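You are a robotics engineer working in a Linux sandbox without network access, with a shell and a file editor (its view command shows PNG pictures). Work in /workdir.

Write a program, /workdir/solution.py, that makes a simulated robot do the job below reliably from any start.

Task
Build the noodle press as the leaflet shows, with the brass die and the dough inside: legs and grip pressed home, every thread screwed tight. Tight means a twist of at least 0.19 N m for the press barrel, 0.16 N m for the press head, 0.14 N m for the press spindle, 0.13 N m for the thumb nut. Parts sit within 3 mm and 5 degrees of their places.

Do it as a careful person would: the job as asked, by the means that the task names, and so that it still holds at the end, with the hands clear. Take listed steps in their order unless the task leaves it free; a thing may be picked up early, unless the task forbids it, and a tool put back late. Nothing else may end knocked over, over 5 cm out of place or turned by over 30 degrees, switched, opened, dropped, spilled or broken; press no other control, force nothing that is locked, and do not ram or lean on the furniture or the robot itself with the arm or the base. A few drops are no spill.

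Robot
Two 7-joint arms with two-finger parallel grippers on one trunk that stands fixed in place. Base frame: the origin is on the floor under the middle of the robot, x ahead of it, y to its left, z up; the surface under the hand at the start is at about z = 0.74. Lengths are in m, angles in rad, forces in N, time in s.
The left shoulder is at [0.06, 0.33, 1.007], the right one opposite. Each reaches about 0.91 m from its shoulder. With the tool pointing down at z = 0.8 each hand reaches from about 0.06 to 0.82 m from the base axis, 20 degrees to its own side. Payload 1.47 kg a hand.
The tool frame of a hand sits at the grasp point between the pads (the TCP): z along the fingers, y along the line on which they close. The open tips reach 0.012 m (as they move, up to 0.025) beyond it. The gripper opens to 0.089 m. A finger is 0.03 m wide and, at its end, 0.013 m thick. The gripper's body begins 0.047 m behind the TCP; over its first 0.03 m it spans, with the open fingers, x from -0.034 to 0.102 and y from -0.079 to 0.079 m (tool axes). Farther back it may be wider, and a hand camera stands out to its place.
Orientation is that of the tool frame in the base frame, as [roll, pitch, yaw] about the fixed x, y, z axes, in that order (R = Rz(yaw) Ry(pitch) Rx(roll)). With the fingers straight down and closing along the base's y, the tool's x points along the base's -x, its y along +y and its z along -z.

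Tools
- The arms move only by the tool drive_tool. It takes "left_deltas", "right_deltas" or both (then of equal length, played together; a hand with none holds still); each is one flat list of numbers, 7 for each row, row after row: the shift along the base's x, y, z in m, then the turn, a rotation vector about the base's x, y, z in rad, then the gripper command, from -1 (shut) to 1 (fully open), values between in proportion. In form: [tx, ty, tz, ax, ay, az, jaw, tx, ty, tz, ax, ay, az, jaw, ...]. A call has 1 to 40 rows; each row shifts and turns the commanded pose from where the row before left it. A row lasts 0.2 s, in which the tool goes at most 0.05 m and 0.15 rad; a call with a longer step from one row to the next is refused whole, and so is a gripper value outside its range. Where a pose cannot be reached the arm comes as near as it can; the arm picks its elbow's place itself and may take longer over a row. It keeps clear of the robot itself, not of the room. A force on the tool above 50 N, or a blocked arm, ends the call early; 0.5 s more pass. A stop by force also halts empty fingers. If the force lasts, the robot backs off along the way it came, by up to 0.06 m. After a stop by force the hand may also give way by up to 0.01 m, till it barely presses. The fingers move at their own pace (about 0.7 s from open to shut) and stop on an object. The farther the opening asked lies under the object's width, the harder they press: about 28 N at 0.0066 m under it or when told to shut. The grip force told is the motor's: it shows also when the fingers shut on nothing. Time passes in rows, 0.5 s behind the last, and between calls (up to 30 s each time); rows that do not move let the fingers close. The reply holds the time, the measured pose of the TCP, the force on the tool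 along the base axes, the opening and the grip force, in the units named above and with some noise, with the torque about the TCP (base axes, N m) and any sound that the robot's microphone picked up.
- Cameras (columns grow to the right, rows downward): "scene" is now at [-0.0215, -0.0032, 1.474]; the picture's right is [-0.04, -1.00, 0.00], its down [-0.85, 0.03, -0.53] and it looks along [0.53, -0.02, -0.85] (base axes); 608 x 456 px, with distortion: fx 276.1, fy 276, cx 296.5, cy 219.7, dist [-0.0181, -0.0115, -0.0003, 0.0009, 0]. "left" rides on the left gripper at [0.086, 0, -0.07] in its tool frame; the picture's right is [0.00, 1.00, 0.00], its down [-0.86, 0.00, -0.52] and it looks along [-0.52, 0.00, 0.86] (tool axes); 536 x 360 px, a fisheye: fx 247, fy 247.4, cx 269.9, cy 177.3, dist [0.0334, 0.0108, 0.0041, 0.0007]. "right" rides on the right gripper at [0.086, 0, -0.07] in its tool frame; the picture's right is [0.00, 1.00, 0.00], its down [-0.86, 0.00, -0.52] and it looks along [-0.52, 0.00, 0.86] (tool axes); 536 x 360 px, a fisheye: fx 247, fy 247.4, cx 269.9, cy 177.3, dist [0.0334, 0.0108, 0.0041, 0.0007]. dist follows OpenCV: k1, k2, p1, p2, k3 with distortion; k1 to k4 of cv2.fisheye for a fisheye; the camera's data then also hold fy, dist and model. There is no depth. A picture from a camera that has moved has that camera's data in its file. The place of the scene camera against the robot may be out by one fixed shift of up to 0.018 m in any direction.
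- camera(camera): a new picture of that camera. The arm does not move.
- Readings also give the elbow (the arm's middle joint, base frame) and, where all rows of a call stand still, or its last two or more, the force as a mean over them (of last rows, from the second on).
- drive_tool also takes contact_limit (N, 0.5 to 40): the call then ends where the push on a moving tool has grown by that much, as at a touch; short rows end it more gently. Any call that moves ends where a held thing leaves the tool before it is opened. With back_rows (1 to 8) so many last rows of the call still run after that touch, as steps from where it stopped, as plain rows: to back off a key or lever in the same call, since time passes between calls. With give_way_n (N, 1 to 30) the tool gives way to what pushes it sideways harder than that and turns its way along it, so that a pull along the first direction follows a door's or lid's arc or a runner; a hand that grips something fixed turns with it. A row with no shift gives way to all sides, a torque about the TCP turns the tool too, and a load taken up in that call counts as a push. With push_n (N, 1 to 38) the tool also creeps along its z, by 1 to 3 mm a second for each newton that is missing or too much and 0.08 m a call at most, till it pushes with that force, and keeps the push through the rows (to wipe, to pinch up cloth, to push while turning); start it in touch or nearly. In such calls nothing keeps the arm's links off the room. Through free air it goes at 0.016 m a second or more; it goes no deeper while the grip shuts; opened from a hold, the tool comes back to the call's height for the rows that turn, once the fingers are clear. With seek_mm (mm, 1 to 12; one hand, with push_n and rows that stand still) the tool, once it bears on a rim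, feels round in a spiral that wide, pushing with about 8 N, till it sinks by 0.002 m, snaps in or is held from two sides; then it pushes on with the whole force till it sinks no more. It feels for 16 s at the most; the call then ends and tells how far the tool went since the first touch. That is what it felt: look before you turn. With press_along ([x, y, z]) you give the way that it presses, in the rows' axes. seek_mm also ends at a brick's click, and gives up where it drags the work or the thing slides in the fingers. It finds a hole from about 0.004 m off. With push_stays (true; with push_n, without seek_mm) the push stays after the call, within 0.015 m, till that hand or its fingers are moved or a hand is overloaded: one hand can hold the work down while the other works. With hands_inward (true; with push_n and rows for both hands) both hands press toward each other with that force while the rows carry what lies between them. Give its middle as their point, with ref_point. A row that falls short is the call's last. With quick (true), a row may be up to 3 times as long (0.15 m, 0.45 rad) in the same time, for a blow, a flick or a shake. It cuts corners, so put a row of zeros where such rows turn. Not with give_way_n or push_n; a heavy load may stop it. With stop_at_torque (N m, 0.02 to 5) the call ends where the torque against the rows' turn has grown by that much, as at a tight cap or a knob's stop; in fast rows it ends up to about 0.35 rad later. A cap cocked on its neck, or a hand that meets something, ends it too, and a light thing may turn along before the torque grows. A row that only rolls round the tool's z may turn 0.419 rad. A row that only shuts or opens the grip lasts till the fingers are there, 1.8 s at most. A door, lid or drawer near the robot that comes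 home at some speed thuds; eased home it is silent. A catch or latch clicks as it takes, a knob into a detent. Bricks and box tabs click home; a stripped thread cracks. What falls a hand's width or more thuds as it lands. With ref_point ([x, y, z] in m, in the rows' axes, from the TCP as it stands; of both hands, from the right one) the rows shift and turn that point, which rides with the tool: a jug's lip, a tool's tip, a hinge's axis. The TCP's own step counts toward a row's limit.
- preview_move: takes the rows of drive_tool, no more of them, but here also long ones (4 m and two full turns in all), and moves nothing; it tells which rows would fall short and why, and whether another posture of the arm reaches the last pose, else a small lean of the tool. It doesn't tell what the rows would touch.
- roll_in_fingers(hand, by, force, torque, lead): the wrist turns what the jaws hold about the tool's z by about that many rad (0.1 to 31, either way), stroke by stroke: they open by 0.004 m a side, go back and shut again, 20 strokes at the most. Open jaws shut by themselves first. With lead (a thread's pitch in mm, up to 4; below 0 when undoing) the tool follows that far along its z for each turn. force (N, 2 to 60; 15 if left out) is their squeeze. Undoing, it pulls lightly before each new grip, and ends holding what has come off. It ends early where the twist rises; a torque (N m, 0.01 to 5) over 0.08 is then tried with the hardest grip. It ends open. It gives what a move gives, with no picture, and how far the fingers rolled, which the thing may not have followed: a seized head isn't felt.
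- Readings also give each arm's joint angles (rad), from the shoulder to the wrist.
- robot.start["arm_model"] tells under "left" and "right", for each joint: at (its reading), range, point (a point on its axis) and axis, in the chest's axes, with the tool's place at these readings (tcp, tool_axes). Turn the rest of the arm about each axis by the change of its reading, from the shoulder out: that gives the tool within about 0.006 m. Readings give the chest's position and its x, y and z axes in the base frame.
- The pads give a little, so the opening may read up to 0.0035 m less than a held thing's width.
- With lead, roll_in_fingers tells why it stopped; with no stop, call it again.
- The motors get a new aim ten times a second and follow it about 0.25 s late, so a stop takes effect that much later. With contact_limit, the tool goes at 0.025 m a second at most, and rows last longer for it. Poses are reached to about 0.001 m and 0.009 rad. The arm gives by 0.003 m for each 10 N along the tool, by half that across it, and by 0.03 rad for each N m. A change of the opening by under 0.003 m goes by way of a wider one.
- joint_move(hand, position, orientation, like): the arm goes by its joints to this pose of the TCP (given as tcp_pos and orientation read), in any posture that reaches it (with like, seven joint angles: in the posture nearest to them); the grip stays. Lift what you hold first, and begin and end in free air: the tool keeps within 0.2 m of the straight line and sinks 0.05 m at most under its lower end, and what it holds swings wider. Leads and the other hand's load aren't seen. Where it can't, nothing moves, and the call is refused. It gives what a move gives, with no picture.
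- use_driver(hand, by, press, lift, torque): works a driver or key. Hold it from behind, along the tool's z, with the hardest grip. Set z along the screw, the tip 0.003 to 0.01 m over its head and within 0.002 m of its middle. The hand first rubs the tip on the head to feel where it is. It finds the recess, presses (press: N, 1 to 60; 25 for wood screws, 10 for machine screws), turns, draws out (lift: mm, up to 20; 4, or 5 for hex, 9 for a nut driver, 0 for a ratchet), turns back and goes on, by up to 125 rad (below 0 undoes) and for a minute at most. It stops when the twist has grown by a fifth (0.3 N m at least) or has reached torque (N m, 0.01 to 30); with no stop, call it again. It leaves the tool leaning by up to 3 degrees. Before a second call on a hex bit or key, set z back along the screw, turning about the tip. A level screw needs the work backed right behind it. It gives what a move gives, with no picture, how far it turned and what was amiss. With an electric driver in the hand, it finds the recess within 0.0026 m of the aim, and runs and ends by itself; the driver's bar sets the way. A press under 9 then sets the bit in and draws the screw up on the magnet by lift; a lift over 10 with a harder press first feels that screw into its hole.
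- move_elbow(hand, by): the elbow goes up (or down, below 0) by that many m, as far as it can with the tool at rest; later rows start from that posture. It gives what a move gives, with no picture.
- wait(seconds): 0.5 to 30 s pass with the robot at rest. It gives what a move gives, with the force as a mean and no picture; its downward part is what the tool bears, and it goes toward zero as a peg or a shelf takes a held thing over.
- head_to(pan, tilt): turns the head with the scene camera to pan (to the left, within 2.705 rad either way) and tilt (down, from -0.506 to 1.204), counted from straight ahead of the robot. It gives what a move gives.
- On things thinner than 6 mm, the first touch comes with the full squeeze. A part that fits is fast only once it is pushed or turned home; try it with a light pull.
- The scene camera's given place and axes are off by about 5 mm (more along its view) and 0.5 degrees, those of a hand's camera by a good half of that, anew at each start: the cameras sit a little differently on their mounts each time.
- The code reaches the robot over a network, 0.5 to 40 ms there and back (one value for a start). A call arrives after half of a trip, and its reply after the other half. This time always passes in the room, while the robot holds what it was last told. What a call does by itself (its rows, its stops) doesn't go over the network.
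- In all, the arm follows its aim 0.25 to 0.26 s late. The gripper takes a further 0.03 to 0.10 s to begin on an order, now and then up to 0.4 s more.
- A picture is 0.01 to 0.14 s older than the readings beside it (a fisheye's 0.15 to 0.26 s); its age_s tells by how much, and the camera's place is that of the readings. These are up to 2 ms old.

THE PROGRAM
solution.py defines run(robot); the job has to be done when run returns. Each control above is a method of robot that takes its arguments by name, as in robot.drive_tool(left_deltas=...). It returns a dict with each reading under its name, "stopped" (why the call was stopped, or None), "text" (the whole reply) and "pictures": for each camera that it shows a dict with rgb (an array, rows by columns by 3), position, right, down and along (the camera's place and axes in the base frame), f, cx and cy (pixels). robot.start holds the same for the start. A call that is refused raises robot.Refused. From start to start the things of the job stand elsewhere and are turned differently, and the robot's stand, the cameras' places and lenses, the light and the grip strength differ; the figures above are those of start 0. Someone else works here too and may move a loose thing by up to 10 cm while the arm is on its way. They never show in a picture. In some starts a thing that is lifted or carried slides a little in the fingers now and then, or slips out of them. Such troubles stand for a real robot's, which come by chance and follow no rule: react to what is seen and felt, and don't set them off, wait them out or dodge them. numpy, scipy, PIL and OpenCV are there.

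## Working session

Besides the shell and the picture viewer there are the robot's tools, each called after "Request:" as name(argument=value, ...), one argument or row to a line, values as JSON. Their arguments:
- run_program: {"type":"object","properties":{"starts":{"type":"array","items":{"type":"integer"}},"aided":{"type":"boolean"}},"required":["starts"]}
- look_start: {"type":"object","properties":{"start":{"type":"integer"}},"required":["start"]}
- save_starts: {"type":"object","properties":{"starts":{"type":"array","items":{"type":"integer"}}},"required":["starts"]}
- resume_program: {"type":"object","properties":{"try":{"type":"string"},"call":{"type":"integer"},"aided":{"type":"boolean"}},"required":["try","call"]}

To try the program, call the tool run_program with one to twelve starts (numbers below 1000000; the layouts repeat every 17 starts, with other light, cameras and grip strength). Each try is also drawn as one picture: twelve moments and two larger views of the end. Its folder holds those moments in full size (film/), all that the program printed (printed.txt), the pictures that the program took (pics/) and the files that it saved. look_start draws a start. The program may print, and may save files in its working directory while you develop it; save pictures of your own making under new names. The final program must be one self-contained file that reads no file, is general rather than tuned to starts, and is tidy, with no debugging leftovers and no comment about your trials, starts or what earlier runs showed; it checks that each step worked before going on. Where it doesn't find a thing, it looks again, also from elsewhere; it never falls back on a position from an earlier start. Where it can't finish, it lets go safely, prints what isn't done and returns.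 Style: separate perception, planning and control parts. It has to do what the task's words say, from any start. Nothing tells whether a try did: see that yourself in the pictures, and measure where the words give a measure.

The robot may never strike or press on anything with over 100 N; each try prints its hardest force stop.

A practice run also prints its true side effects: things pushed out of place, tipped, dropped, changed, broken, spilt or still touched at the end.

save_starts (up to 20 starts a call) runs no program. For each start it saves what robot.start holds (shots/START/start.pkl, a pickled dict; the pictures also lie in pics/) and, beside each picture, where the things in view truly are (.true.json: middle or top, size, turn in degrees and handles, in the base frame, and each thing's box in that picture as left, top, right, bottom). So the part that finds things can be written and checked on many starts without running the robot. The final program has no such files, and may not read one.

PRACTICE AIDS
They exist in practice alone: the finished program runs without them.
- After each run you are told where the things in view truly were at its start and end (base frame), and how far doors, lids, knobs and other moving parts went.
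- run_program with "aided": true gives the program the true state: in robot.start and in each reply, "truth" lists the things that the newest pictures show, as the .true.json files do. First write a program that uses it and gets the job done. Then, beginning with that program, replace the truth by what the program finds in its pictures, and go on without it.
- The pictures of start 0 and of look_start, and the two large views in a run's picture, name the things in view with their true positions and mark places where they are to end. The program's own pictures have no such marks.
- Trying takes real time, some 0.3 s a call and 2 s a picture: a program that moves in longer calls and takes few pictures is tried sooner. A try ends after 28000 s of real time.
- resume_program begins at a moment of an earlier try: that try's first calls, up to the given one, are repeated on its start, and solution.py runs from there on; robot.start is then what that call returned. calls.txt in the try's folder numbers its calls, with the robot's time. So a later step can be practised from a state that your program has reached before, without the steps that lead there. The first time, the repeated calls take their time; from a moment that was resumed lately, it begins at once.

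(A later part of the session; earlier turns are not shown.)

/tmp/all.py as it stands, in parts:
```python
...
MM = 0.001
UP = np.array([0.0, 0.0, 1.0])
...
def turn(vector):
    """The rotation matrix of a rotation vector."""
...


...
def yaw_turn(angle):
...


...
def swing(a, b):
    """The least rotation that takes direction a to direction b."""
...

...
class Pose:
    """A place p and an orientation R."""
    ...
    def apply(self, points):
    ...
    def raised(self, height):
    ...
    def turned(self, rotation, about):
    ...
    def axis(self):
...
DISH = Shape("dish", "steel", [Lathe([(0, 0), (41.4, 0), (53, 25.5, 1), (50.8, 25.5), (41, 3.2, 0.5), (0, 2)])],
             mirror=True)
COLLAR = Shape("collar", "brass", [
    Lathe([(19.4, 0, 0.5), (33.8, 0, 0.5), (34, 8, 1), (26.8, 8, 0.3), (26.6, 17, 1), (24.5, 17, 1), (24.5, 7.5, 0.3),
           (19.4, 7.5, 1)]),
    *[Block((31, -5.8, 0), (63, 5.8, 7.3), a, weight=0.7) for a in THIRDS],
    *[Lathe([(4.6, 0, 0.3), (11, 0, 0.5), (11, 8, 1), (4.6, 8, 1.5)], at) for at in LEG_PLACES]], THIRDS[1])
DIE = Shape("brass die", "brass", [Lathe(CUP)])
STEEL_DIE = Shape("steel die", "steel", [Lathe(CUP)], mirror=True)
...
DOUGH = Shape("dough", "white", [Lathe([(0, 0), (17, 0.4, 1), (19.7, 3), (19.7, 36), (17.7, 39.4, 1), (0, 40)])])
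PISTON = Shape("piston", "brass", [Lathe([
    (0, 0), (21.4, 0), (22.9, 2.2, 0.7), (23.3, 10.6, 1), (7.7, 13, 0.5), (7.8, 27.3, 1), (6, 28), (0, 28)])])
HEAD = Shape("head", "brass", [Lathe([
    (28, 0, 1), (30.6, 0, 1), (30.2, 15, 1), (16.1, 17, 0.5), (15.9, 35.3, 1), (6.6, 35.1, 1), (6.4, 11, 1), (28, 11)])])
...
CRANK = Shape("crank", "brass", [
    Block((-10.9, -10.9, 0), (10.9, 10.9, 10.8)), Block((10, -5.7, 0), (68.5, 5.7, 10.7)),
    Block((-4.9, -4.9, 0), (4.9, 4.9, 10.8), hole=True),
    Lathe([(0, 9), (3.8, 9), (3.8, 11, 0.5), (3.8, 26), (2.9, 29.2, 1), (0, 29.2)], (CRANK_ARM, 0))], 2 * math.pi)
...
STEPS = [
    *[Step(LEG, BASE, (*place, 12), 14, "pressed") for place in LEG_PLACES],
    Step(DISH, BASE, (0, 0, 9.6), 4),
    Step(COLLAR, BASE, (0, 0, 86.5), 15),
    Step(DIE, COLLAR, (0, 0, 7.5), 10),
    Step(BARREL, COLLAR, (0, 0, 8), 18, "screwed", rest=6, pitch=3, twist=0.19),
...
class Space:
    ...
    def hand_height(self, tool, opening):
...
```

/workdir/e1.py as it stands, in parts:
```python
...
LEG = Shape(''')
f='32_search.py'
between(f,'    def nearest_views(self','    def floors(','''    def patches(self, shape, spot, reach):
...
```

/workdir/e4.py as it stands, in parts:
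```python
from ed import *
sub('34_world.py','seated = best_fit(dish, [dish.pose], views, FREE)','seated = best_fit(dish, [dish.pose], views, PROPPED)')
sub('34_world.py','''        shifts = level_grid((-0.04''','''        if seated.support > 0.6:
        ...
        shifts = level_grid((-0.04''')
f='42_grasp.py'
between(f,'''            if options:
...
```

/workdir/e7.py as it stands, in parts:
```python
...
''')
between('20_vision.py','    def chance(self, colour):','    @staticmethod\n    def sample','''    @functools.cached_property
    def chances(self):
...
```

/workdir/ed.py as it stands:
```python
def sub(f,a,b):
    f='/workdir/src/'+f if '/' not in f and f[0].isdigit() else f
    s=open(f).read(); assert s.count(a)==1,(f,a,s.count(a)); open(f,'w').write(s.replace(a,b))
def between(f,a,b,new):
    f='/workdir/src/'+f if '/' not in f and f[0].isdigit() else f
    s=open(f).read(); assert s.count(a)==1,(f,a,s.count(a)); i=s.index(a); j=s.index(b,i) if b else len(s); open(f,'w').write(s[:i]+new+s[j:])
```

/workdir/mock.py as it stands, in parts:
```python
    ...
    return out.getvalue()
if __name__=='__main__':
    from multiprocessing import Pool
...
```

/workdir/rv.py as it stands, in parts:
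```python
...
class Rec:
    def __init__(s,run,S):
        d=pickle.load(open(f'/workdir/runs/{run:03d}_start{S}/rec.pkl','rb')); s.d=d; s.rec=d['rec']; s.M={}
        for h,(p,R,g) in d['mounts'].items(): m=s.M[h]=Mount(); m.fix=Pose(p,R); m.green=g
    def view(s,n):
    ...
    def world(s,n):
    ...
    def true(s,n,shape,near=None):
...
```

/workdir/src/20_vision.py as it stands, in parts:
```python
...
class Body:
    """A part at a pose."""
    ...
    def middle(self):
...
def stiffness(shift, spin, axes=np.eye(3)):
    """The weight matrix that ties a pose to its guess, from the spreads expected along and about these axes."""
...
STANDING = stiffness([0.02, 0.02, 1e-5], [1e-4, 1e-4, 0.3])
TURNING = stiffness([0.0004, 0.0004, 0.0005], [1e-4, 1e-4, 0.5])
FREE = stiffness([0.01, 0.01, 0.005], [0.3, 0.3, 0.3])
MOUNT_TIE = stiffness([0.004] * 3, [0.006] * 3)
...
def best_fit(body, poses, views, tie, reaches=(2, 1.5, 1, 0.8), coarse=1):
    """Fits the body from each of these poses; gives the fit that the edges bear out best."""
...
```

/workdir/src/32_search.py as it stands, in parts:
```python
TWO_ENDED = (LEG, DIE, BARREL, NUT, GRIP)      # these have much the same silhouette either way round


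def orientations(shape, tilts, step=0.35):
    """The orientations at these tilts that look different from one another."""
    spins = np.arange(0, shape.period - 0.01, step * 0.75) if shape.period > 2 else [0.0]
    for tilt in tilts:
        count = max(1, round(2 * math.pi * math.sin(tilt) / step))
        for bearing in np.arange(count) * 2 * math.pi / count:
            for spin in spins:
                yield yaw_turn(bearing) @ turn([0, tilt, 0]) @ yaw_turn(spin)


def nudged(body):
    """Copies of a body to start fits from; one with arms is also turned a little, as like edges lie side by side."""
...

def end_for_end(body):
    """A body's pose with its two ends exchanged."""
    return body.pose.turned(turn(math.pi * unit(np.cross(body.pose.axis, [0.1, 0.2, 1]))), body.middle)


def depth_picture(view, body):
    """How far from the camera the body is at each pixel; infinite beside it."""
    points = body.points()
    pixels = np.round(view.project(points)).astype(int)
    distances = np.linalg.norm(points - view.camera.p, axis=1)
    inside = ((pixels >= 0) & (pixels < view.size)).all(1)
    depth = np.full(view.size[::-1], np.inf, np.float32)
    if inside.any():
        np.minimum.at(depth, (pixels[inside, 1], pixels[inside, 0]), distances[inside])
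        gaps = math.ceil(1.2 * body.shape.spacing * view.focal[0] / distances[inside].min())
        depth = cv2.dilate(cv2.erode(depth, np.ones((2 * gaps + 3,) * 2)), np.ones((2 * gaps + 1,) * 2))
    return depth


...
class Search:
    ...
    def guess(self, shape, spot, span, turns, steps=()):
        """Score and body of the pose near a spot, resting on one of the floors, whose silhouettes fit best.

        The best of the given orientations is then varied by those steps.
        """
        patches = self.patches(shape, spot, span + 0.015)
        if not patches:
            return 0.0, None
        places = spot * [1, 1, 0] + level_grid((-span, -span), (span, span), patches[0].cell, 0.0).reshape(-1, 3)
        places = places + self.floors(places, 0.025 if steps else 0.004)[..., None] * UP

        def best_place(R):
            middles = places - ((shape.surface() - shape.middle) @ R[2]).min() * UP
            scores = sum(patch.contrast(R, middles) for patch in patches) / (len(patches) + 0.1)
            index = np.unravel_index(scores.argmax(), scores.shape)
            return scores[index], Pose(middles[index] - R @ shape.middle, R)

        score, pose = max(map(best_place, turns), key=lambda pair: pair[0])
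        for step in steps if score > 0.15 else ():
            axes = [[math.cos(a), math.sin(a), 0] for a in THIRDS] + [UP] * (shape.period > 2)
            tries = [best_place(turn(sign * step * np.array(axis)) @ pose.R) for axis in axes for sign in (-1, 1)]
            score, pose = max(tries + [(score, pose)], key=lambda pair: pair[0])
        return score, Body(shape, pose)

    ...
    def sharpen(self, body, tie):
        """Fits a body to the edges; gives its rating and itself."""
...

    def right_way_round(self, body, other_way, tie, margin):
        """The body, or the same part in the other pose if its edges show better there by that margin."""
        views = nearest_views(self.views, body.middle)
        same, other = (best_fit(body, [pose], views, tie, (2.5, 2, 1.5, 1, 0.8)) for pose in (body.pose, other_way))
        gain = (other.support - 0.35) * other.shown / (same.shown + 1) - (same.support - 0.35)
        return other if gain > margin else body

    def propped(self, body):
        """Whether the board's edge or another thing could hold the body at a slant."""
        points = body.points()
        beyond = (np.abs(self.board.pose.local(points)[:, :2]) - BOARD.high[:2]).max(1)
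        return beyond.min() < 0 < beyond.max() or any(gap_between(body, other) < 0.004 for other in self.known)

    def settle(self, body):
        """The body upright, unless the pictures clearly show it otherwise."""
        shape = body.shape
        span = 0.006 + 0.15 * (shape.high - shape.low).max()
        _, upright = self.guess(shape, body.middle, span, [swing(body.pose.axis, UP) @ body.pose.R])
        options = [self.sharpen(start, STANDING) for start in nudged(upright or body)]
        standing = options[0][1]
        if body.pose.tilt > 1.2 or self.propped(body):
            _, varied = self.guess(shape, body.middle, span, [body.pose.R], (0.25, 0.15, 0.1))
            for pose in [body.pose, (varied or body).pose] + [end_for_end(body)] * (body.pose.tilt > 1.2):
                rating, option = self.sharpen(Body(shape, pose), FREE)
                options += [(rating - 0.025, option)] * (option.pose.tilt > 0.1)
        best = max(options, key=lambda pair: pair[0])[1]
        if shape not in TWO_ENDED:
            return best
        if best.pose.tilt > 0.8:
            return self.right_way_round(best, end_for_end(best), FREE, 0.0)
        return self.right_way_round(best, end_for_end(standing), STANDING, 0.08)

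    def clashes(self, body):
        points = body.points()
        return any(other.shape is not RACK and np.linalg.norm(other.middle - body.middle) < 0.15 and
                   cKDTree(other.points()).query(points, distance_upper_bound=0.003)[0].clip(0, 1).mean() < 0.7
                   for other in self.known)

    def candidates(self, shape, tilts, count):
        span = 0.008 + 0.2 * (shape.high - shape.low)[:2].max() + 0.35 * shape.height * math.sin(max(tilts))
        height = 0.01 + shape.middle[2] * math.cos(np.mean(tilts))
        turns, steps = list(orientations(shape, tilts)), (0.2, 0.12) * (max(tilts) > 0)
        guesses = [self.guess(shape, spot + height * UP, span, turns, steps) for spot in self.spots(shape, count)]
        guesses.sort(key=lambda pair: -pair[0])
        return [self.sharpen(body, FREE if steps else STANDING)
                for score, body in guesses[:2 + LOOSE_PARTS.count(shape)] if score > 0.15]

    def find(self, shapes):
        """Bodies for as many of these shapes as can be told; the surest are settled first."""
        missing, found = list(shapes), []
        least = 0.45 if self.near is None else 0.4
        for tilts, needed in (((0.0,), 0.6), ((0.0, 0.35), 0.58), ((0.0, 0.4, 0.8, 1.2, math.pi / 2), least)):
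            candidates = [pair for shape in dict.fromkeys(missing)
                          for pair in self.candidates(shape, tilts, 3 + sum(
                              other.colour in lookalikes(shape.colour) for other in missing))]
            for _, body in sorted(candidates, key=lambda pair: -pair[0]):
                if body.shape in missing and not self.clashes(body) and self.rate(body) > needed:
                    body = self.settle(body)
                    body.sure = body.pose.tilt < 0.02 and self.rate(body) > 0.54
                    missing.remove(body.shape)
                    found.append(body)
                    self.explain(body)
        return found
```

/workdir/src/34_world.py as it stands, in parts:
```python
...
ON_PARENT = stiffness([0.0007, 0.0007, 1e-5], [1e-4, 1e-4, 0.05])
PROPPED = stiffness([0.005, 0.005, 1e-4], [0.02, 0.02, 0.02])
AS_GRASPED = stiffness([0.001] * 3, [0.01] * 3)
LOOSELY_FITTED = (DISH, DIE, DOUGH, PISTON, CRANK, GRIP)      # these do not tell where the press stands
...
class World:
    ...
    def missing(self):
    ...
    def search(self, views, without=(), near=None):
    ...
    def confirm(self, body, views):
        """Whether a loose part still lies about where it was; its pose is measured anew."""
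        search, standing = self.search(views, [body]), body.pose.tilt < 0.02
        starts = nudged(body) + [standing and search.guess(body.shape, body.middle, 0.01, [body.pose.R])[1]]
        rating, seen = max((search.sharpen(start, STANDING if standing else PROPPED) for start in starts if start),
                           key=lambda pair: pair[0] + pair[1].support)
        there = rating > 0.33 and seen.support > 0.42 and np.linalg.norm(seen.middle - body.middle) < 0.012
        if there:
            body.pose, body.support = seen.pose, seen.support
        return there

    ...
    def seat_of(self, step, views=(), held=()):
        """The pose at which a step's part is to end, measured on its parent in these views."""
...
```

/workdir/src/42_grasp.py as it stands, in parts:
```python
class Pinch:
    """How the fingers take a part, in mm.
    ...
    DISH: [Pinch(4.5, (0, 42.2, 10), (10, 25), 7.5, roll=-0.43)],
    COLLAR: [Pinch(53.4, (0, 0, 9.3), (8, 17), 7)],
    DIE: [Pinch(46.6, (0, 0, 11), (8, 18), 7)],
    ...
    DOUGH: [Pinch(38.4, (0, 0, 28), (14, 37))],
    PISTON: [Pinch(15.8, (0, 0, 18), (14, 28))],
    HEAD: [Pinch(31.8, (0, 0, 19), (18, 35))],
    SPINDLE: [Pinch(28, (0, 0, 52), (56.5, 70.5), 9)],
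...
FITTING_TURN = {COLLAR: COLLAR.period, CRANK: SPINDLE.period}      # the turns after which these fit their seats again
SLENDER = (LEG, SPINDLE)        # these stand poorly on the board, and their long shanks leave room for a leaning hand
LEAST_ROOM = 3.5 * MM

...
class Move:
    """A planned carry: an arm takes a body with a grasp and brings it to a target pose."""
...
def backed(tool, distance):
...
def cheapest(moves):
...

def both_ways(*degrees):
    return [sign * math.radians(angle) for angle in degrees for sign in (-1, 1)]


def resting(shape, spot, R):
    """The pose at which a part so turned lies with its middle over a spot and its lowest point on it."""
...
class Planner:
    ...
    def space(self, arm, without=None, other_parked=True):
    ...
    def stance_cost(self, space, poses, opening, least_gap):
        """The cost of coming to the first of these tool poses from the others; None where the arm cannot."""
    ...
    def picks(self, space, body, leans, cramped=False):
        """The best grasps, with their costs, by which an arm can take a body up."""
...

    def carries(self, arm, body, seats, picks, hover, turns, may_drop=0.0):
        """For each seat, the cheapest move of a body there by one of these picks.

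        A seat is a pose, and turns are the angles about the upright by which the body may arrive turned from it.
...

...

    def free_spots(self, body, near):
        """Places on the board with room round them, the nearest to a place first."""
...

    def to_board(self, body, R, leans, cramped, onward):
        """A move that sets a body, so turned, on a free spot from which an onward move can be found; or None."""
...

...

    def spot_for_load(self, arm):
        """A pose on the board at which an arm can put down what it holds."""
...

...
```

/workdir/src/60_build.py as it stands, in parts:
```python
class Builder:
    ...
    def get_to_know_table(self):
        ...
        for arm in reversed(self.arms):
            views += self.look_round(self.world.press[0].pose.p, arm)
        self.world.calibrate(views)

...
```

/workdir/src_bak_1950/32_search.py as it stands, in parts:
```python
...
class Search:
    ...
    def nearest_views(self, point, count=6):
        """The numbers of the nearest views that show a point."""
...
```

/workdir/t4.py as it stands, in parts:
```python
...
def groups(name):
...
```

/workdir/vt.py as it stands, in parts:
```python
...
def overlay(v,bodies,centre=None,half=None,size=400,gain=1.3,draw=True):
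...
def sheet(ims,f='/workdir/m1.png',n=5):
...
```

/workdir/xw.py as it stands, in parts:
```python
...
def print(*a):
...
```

```bash
cd /workdir; export OMP_NUM_THREADS=1 OPENBLAS_NUM_THREADS=1; for s in 67 73 76; do echo "#### $s"; grep -A9 -E "slipped" runs/030_start$s/log.txt | tail -11 | sed -e 's/  */ /g' | cut -c1-160; grep -E "INJ|left the tool" runs/030_start$s/log.txt | cut -c1-160; done; for s in 121 122 127; do echo "#### $s"; grep -E "FLIP|RIGHT|seen as|true look|DISH|PUSH|RELAY|flip|-18" runs/030_start$s/log.txt | sed -e 's/  */ /g' | cut -c1-160; done; grep -E "INJ|left the tool|!!" runs/030_start66/log.txt | cut -c1-160
cat > g23.py <<'E'
from rv import *
ims=[]
for S,sh in (67,COLLAR),(73,COLLAR),(76,HEAD):
    R=Rec(30,S); n=len(R.rec)-1
    while 'approach' not in R.rec[n]['where'][-2:]: n-=1
    t=R.true(n,sh); print(S,n,t.t)
    for k in n-3,n-2,n-1,n: ims.append(overlay(R.view(k),[t],draw=False,size=300))
sheet(ims,n=4)
E
python3 g23.py
```

```text
#### 67
--
 291 !! Fitting the collar: the collar slipped out of the fingers.
 302 press v38,39,40 True s0.70 err[-0.8 0.4 -0.1] tilt 0/0 dyaw 0.2
 302 fitted v38,39,40 collar s0.22 shown 1526 dz0.1 tilt1 err[ -14. -209.5 87.1] tilt 1/180 dyaw -9.8
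 322 FIND v41,42,43 ['collar'] -> 0
 386 press v44..55 True s0.70 err[-1. -0. -0.1] tilt 0/0 dyaw 0.1
 386 FIND v44..55 ['collar'] -> 1
 collar s0.31 [0.485 0.244 0.758] err[ -8.3 -36. 0.5] tilt 0/180 dyaw -59.4
 412 FIND v56,57,58 ['collar'] -> 1
 collar s0.20 [0.482 0.244 0.758] err[-11.2 -35.6 0.5] tilt 0/180 dyaw 56.8
 412 #196 == collar left final c-0.7 lean0 depth0 aside0 [0.482 0.244 0.758] -> [0.479 0.07 0.837] real 942
 158 !! INJECTED drop leg 6 22 [0.58  0.18  0.874]
 291 !! INJECTED drop collar 7 14 [0.478 0.074 0.921]
#### 73
 225 !! Fitting the collar: the collar slipped out of the fingers.
 236 press v31,32,33 True s0.66 err[-0.8 0.7 -0. ] tilt 0/0 dyaw 0.2
 236 fitted v31,32,33 collar s0.23 shown 1493 dz-0.1 tilt0 err[ -22.4 -122.1 86.9] tilt 0/180 dyaw -6.9
 255 FIND v34,35,36 ['collar'] -> 1
 collar s0.27 [0.533 0.171 0.758] err[-18.3 28.8 0.5] tilt 0/180 dyaw 59.1
 278 FIND v37,38,39 ['collar'] -> 1
 collar s0.20 [0.529 0.171 0.758] err[-22.4 28.4 0.5] tilt 0/180 dyaw 58.4
 278 #140 == collar left final c-0.7 lean0 depth0 aside0 [0.529 0.171 0.758] -> [0.529 0.021 0.837] real 646
 292 confirm v40 collar False s0.20 err[-22.4 28.4 0.5] tilt 0/180 dyaw 58.4
 307 FIND v41,42,43 ['collar'] -> 1
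 225 !! INJECTED drop collar 8 14 [0.531 0.02  0.908]
#### 76
--
 526 !! Fitting the head: the head slipped out of the fingers.
 542 press v54,55,56 True s0.72 err[-1.2 0.1 -0.1] tilt 0/0 dyaw -0.1
 542 fitted v54,55,56 head s0.29 shown 537 dz1.5 tilt3 err[-92.7 146. 156.6] tilt 3/125
 564 FIND v57,58,59 ['head'] -> 1
 head s0.67 [ 0.57 -0.076 0.773] err[-0.6 0.5 1.4] tilt 126/125
 587 confirm v60,61,62 steel die False s0.67 err[21.2 35.4 0. ] tilt 0/0
 587 FIND v60,61,62 ['head', 'steel die'] -> 2
 steel die s0.81 [ 0.454 -0.121 0.759] sure err[ 0.2 -0.8 0. ] tilt 0/0
 head s0.29 [ 0.579 -0.068 0.768] err[ 8.3 8.1 -4.4] tilt 0/125
 587 #279 == head right final c-1.2 lean0 depth0 aside0 [ 0.579 -0.068 0.768] -> [0.479 0.07 0.915] real 1340
 277 !! INJECTED drop barrel 7 14 [0.473 0.051 0.95 ]
 526 !! INJECTED drop head 11 17 [0.48  0.065 0.981]
#### 121
 127 !! FLIPPED brass die
 seen as [0. 0. 1.] err[-0.1 -0.5 -0. ] tilt 0/0
 175 !! RIGHTED brass die err[-0.6 0. -0. ] tilt 0/0
DISH OFF 0.009 0.6430024988017264
 517 #206 roll_ l {'by': -18.84955592153876, 'force': 20, 'torque': 0.5700000000000001, 'lead': -3.0} p [0.4261, 0.1007, 0.9178] F [0.0, -0.6, -3.7] w 0.0534 fi
 628 DISH v56,57,58 s0.76 [3.5 8.2 2.1] err[-0.3 0.4 -1.5] tilt 4/4
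 628 PUSH left [0.003 0.008 0. ] [-0.007 -0.017 0. ] [-0.222 -0.519 -0.825]
 670 DISH v59,60,61 s0.80 [ 0.1 -1. 0. ] err[ 0.2 0.3 -0.6] tilt 2/0
#### 122
 126 !! FLIPPED brass die
 seen as [ 0. -0. 1.] err[ 0.3 0.2 -0. ] tilt 0/0
 177 !! RIGHTED brass die err[-0.4 -0.5 -0. ] tilt 0/0
DISH OFF 0.016 5.158137516250169
 449 DISH v50,51,52 s0.78 [ 6.9 -14.1 3.4] err[-0.5 -0.1 -1.3] tilt 6/6
 449 PUSH right [ 0.007 -0.014 0. ] [-0.011 0.023 0. ] [-0.191 0.391 -0.9 ]
 497 DISH v53,54,55 s0.87 [-0.6 0.7 0.1] err[-1. -0.3 -0.6] tilt 0/0
#### 127
 130 !! FLIPPED brass die
 seen as [0. 0. 1.] err[-0.6 -0.1 0. ] tilt 0/0
 200 !! RIGHTED brass die err[0.1 0. 0. ] tilt 0/0
DISH OFF 0.024 3.071904523211357
 542 #221 roll_ r {'by': -18.84955592153876, 'force': 20, 'torque': 0.5700000000000001, 'lead': -3.0} p [0.4796, 0.0694, 0.919] F [-0.6, 0.3, -2.9] w 0.0534 fin
 650 DISH v56,57,58 s0.83 [-23. 1.2 4.3] err[-0.1 0.4 -0.3] tilt 1/0
 650 PUSH right [-0.023 0.001 0. ] [ 0.033 -0.002 0. ] [ 0.434 -0.022 -0.9 ]
 700 DISH v59,60,61 s0.86 [0.1 0.1 0.1] err[ 0.1 0.6 -0.5] tilt 1/0
 200 !! INJECTED drop dish 20 29 [0.328 0.072 0.899]
 200 !! Fitting the dish: the dish slipped out of the fingers.
 254 !! Fitting the dish: the fingers did not close on the dish as they should.
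 601 !! FAKE press shift
 678 !! INJECTED drop head 8 21 [ 0.496 -0.072  1.004]
 678 !! Fitting the head: the head slipped out of the fingers.
       706 #340 drive r {} p [0.5228, -0.1517, 1.0024] F [-1.5, 3.3, -0.3] w 0.0 stopped in row 9 (right hand): the held thing left the tool
 706 !! Fitting the head: the head slipped out of the fingers.
 881 !! INJECTED drop spindle 11 22 [0.376 0.21  1.055]
 881 !! Fitting the spindle: the spindle slipped out of the fingers.
1140 !! INJECTED drop crank 5 39 [ 0.227 -0.127  1.049]
1140 !! Fitting the crank: the crank slipped out of the fingers.
1283 !! Stopped: the crank is not to be seen. Not in place: crank, thumb nut, grip.
67 267 {'name': 'three-armed collar', 'centre': [0.487, 0.263, 0.758], 'size': [0.147, 0.13, 0.017], 'yaw': 160.0, 'tilt': 180, 'foot_top_z': [0.75, 0.767]}
73 248 {'name': 'three-armed collar', 'centre': [0.541, 0.157, 0.758], 'size': [0.147, 0.13, 0.017], 'yaw': 37.0, 'tilt': 180, 'foot_top_z': [0.75, 0.767]}
76 271 {'name': 'press head', 'centre': [0.571, -0.076, 0.772], 'size': [0.062, 0.062, 0.035], 'yaw': 0.0, 'tilt': 125, 'foot_top_z': [0.73, 0.814]}
```

View /workdir/m1.png

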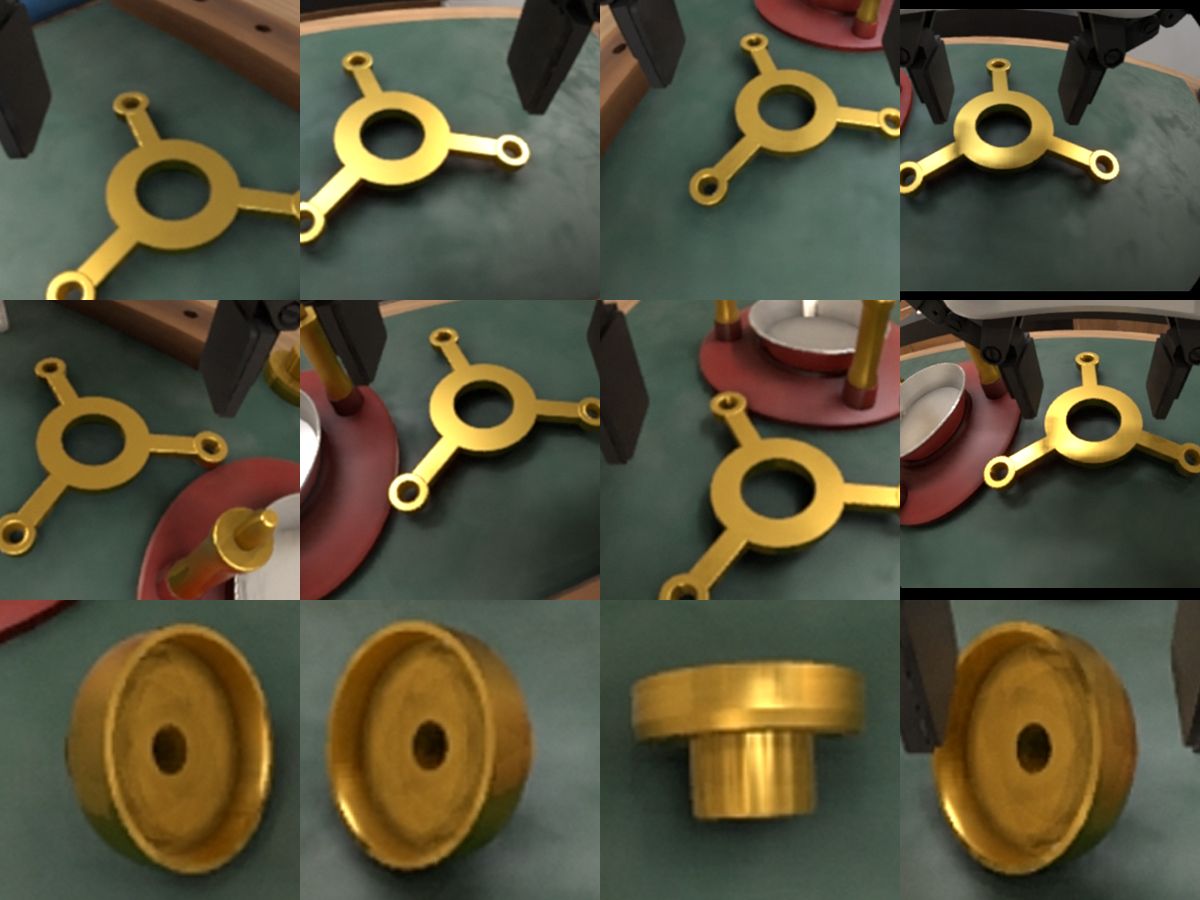

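```bash
cd /workdir; export OMP_NUM_THREADS=1 OPENBLAS_NUM_THREADS=1; cat > e6.py <<'E'
from ed import *
f='32_search.py'
between(f,'TWO_ENDED =','def orientations(','''NEVER_INVERTED = (DISH, DOUGH, STEEL_DIE)      # for these, upside down is no different or past help


''')
between(f,'def end_for_end(','def depth_picture(','''def end_for_end(body):
    """A body's pose with its two ends exchanged."""
    return body.pose.turned(turn(math.pi * body.pose.R[:, 0]), body.middle)


def best_of(rated):
    """Of pairs (rating, thing), the pair with the highest rating."""
    return max(rated, key=lambda pair: pair[0])


''')
sub(f,'max(map(best_place, turns), key=lambda pair: pair[0])','best_of(map(best_place, turns))')
sub(f,'max(tries + [(score, pose)], key=lambda pair: pair[0])','best_of(tries + [(score, pose)])')
between(f,'    def right_way_round(','    def propped(','''    def right_way_round(self, *pair):
        """Of a body and its reverse, the one that accounts for more edges; in doubt, the more upright one."""
        upper, lower = sorted(pair, key=lambda body: body.pose.tilt)
        views = nearest_views(self.views, upper.middle)
        a, b = (best_fit(body, [body.pose], views, PROPPED, (2, 1.5, 1, 0.8)) for body in (upper, lower))
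        gain = (b.support - 0.35) * b.shown / (a.shown + 1) - (a.support - 0.35)
        return lower if gain > 0.08 * upper.pose.axis[2] else upper

''')
between(f,'    def settle(self','    def clashes(','''    def settle(self, body):
        """The body upright, unless the pictures clearly show it otherwise."""
        shape, invertible = body.shape, body.shape not in NEVER_INVERTED
        span = 0.006 + 0.15 * (shape.high - shape.low).max()
        upper, lower = sorted((body.pose, end_for_end(body)), key=lambda pose: pose.tilt)
        level, slanted = [], []
        for pose, way in [(upper, UP)] + [(lower, -UP)] * invertible:
            R = swing(pose.axis, way) @ pose.R
            guessed = self.guess(shape, body.middle, span, [R])[1] or Body(shape, Pose(pose.p, R))
            level.append(best_of(self.sharpen(start, STANDING) for start in nudged(guessed)))
        if body.pose.tilt > 1.2 or self.propped(body):
            _, varied = self.guess(shape, body.middle, span, [body.pose.R], (0.25, 0.15, 0.1))
            for pose in [body.pose, (varied or body).pose] + [end_for_end(body)] * invertible:
                rating, option = self.sharpen(Body(shape, pose), FREE)
                slanted += [(rating - 0.025, option)] * (abs(option.pose.axis[2]) < math.cos(0.1))
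        best = best_of(level + slanted)
        if not invertible:
            return best[1]
        if best in level:
            return self.right_way_round(*[option for _, option in level])
        return self.right_way_round(best[1], self.sharpen(Body(shape, end_for_end(best[1])), FREE)[1])

''')
sub(f,'''        span = 0.008 + 0.2 * (shape.high - shape.low)[:2].max() + 0.35 * shape.height * math.sin(max(tilts))
        height = 0.01 + shape.middle[2] * math.cos(np.mean(tilts))
''','''        tilts = [tilt for tilt in tilts if tilt < 1.6 or shape not in NEVER_INVERTED]
        span = 0.008 + 0.2 * (shape.high - shape.low)[:2].max() + 0.35 * shape.height * np.sin(tilts).max()
        height = 0.01 + shape.middle[2] * np.abs(np.cos(tilts)).mean()
''')
sub(f,'((0.0, 0.4, 0.8, 1.2, math.pi / 2), least)','(np.linspace(0, math.pi, 9), least)')
sub('34_world.py','PROPPED = stiffness([0.005, 0.005, 1e-4], [0.02, 0.02, 0.02])\n','')
sub('20_vision.py','FREE = stiffness(','PROPPED = stiffness([0.005, 0.005, 1e-4], [0.02, 0.02, 0.02])\nFREE = stiffness(')
sub('34_world.py','search, standing = self.search(views, [body]), body.pose.tilt < 0.02','search, standing = self.search(views, [body]), abs(body.pose.axis[2]) > math.cos(0.02)')

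f='42_grasp.py'
sub(f,'COLLAR: [Pinch(53.4, (0, 0, 9.3), (8, 17), 7)],','COLLAR: [Pinch(53.4, (0, 0, 9.3), (8, 17), 7), Pinch(68, (0, 0, 1), (0, 8), 6, spins=6)],')
sub(f,'PISTON: [Pinch(15.8, (0, 0, 18), (14, 28))],','PISTON: [Pinch(15.8, (0, 0, 18), (14, 28)), Pinch(46.2, (0, 0, 3), (2, 11), 7)],')
sub(f,'HEAD: [Pinch(31.8, (0, 0, 19), (18, 35))],','HEAD: [Pinch(31.8, (0, 0, 19), (18, 35)), Pinch(60.8, (0, 0, 3), (0, 15), 7)],')
sub(f,'LEAST_ROOM =','SELF_RIGHTING = {COLLAR: 75, CRANK: 60, DIE: 45, HEAD: 45, PISTON: 45}      # from so many degrees these fall upright\nLEAST_ROOM =')
between(f,'    def carries(','    def free_spots(','''    def carry(self, arm, space, body, picks, targets, hover, may_drop=0.0):
        """The cheapest move of a body by one of these picks; targets(grasp) gives the poses at which it may arrive."""
        costs, moves = {}, []
        for cost, grasp in picks:
            for target in targets(grasp):
                tool = target @ grasp.tool
                key = grasp.kind, tuple(np.round(tool.R, 2).ravel()), tuple(np.round(tool.p, 3))
                if key not in costs:
                    drop = max(0.0, MM - space.hand_height(tool, grasp.loosened))
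                    tool = tool.raised(drop)
                    fits = -tool.axis[2] > math.cos(self.STEEPEST) and drop <= may_drop
                    costs[key] = drop, self.stance_cost(space, [tool, tool.raised(hover), backed(tool, grasp.standoff)],
                                                        grasp.loosened, 0.0005) if fits else None
                drop, arrival = costs[key]
                if arrival is not None:
                    outward = (target.R @ body.shape.middle)[0] * (not may_drop)
                    moves.append(Move(cost + arrival + 200 * drop + 20 * outward, arm, body, grasp, target.raised(drop)))
        return cheapest(moves)

    def to_press(self, body, step, leans=(0.0,)):
        """A move straight to the step's seat, or None."""
        seat, period = self.world.seat_of(step).raised(step.rest), FITTING_TURN.get(body.shape)

        def targets(grasp):
            angles = np.arange(0, 6.28, period) if period else self.ALL_TURNS - grasp.spin
            return [seat.turned(yaw_turn(angle), seat.p) for angle in angles]

        spaces = [(arm, self.space(arm, body)) for arm in self.arms]
        move = cheapest(self.carry(arm, space, body, self.picks(space, body, leans), targets,
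                                   step.entry - step.rest + self.HOVER) for arm, space in spaces)
        if move:
            move.final = True
        return move

''')
between(f,'    def to_board(','    def spot_for_load(','''    def to_board(self, body, tilt, leans, cramped, onward):
        """A move that sets a body, so tilted, on a free spot from which an onward move can be found; or None."""
        def targets(spot, grasp):
            R = turn([0, -tilt, 0]) @ yaw_turn(math.pi * (grasp.lean < 0) - grasp.spin)
            return [resting(body.shape, spot, yaw_turn(angle) @ R) for angle in self.ALL_TURNS[::2]]

        spaces = [(arm, self.space(arm, body)) for arm in self.arms]
        hands = [(arm, space, body, self.picks(space, body, leans, cramped)) for arm, space in spaces]
        options = []
        for rank, spot in enumerate(self.free_spots(body, self.world.press[0].pose.p)):
            move = cheapest(self.carry(*hand, functools.partial(targets, spot), self.HOVER, 0.012) for hand in hands)
            options += [(move.cost + 0.08 * rank, move, spot)] if move else []
        start = body.pose
        for _, move, spot in sorted(options, key=lambda option: option[0]):
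            righted = swing(move.target.axis, UP) if tilt < math.pi / 2 else np.eye(3)
            body.pose = resting(body.shape, spot, righted @ move.target.R)
            try:
                if onward():
                    return move
            finally:
                body.pose = start
        return None

    def next_move(self, bodies, step):
        """The move that brings one of these like parts to the step's seat, or a stage nearer to it; or None."""
        def direct(body):
            return self.to_press(body, step) or body.shape in SLENDER and self.to_press(body, step, self.LEANS)

        def stood_up(body, leans, cramped=False, tilt=0.0):
            return self.to_board(body, tilt, leans, cramped, lambda: self.to_press(body, step))

        def tipped_up(body):
            tries = itertools.product(range(15, SELF_RIGHTING.get(body.shape, 0) + 1, 15), (30, 45, 60))
            return first(stood_up(body, both_ways(tilt + lean), True, math.radians(tilt)) for tilt, lean in tries)

        def laid_down(body):
            leans = (75, 90) if body.pose.tilt < 1.9 else (120, 135, 150)
            return body.shape.period < 2 and body.pose.tilt > 0.8 and first(
                self.to_board(body, math.pi / 2, both_ways(lean), True,
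                              lambda: direct(body) or stood_up(body, self.LEANS) or tipped_up(body)) for lean in leans)

        stages = (lambda body: self.to_press(body, step), direct,
                  lambda body: body.pose.tilt < 0.02 and stood_up(body, [0.0]),
                  lambda body: stood_up(body, [0.0] + self.LEANS),
                  lambda body: body.pose.tilt < 1.3 and stood_up(body, [0.0] + self.LEANS[:6], True),
                  tipped_up, laid_down, lambda body: stood_up(body, self.LEANS[4:], True))
        return first(stage(body) for stage in stages for body in bodies)

''')
sub(f,'''def both_ways(''','''def first(moves):
    return next(filter(None, moves), None)


def both_ways(''')
E
python3 e6.py; cat > g24.py <<'E'
from rv import *
from multiprocessing import Pool
def job(a):
    run,S=a; R=Rec(run,S); groups=[]; out=[]
    for n,r in enumerate(R.rec):
        if r['where'][-2:]==['seek','look_round']:
            if groups and groups[-1][-1]==n-1 and len(groups[-1])<3: groups[-1].append(n)
            else: groups.append([n])
    last=None
    for g in groups:
        w=R.world(g[0]); vs=[R.view(n) for n in g]; place=np.mean([v.tool.p for v in vs],0); place[2]=0.77
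        ms=[s for s in w.missing() if s is not STEEL_DIE]
        if not ms: continue
        sh=min(ms,key=lambda s:[x.shape for x in STEPS].index(s))
        try: t=R.true(g[-1],sh,place)
        except ValueError: continue
        key=(sh.name,tuple(t.t['centre']))
        if key==last or np.linalg.norm((np.array(t.t['centre'])-place)[:2])>0.13: continue
        last=key; t0=time.time(); f=w.search(vs,near=place).find([sh])
        if not f: out.append(f"{S} v{g[0]} {sh.name} NONE true tilt {t.t['tilt']} {t.t['centre']}"); continue
        b=f[0]; e=np.linalg.norm(b.pose.apply((sh.low+sh.high)/2)-t.t['centre'])*1e3; dt=math.degrees(b.pose.tilt)-t.t['tilt']
        bad=(e>3 and sh is not COLLAR) or abs(dt)>7
        out.append(f"{S} v{g[0]} {sh.name} s{b.support:.2f} e{e:.1f} tilt {math.degrees(b.pose.tilt):.0f}/{t.t['tilt']} {time.time()-t0:.0f}s" if bad or t.t['tilt']>100 else '.')
    return out
if __name__=='__main__':
  jobs=[(int(d[5:8]),int(d.split('start')[1])) for d in sorted(glob.glob('runs/0[23]*_start*'))[::-1] if glob.glob(d+'/rec.pkl') and int(d[5:8])>=int(sys.argv[1])]
  with Pool(2,maxtasksperchild=1) as p:
    for o in p.imap(job,jobs): print(' | '.join(o).replace(' | .','.'),flush=True)
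E
time timeout 570 python3 g24.py 27
```

```text
multiprocessing.pool.RemoteTraceback: 
"""
Traceback (most recent call last):
  File "/workdir/g24.py", line 19, in job
    last=key; t0=time.time(); f=w.search(vs,near=place).find([sh])
                                ~~~~~~~~~~~~~~~~~~~~~~~~~~~~^^^^^^
  File "<string>", line 1034, in find
  File "<string>", line 1000, in settle
TypeError: can't multiply sequence by non-int of type 'numpy.bool'
"""

The above exception was the direct cause of the following exception:

Traceback (most recent call last):
  File "/workdir/g24.py", line 28, in <module>
    for o in p.imap(job,jobs): print(' | '.join(o).replace(' | .','.'),flush=True)
             ~~~~~~^^^^^^^^^^
TypeError: can't multiply sequence by non-int of type 'numpy.bool'

real	0m6.753s
user	0m8.005s
sys	0m3.201s
```

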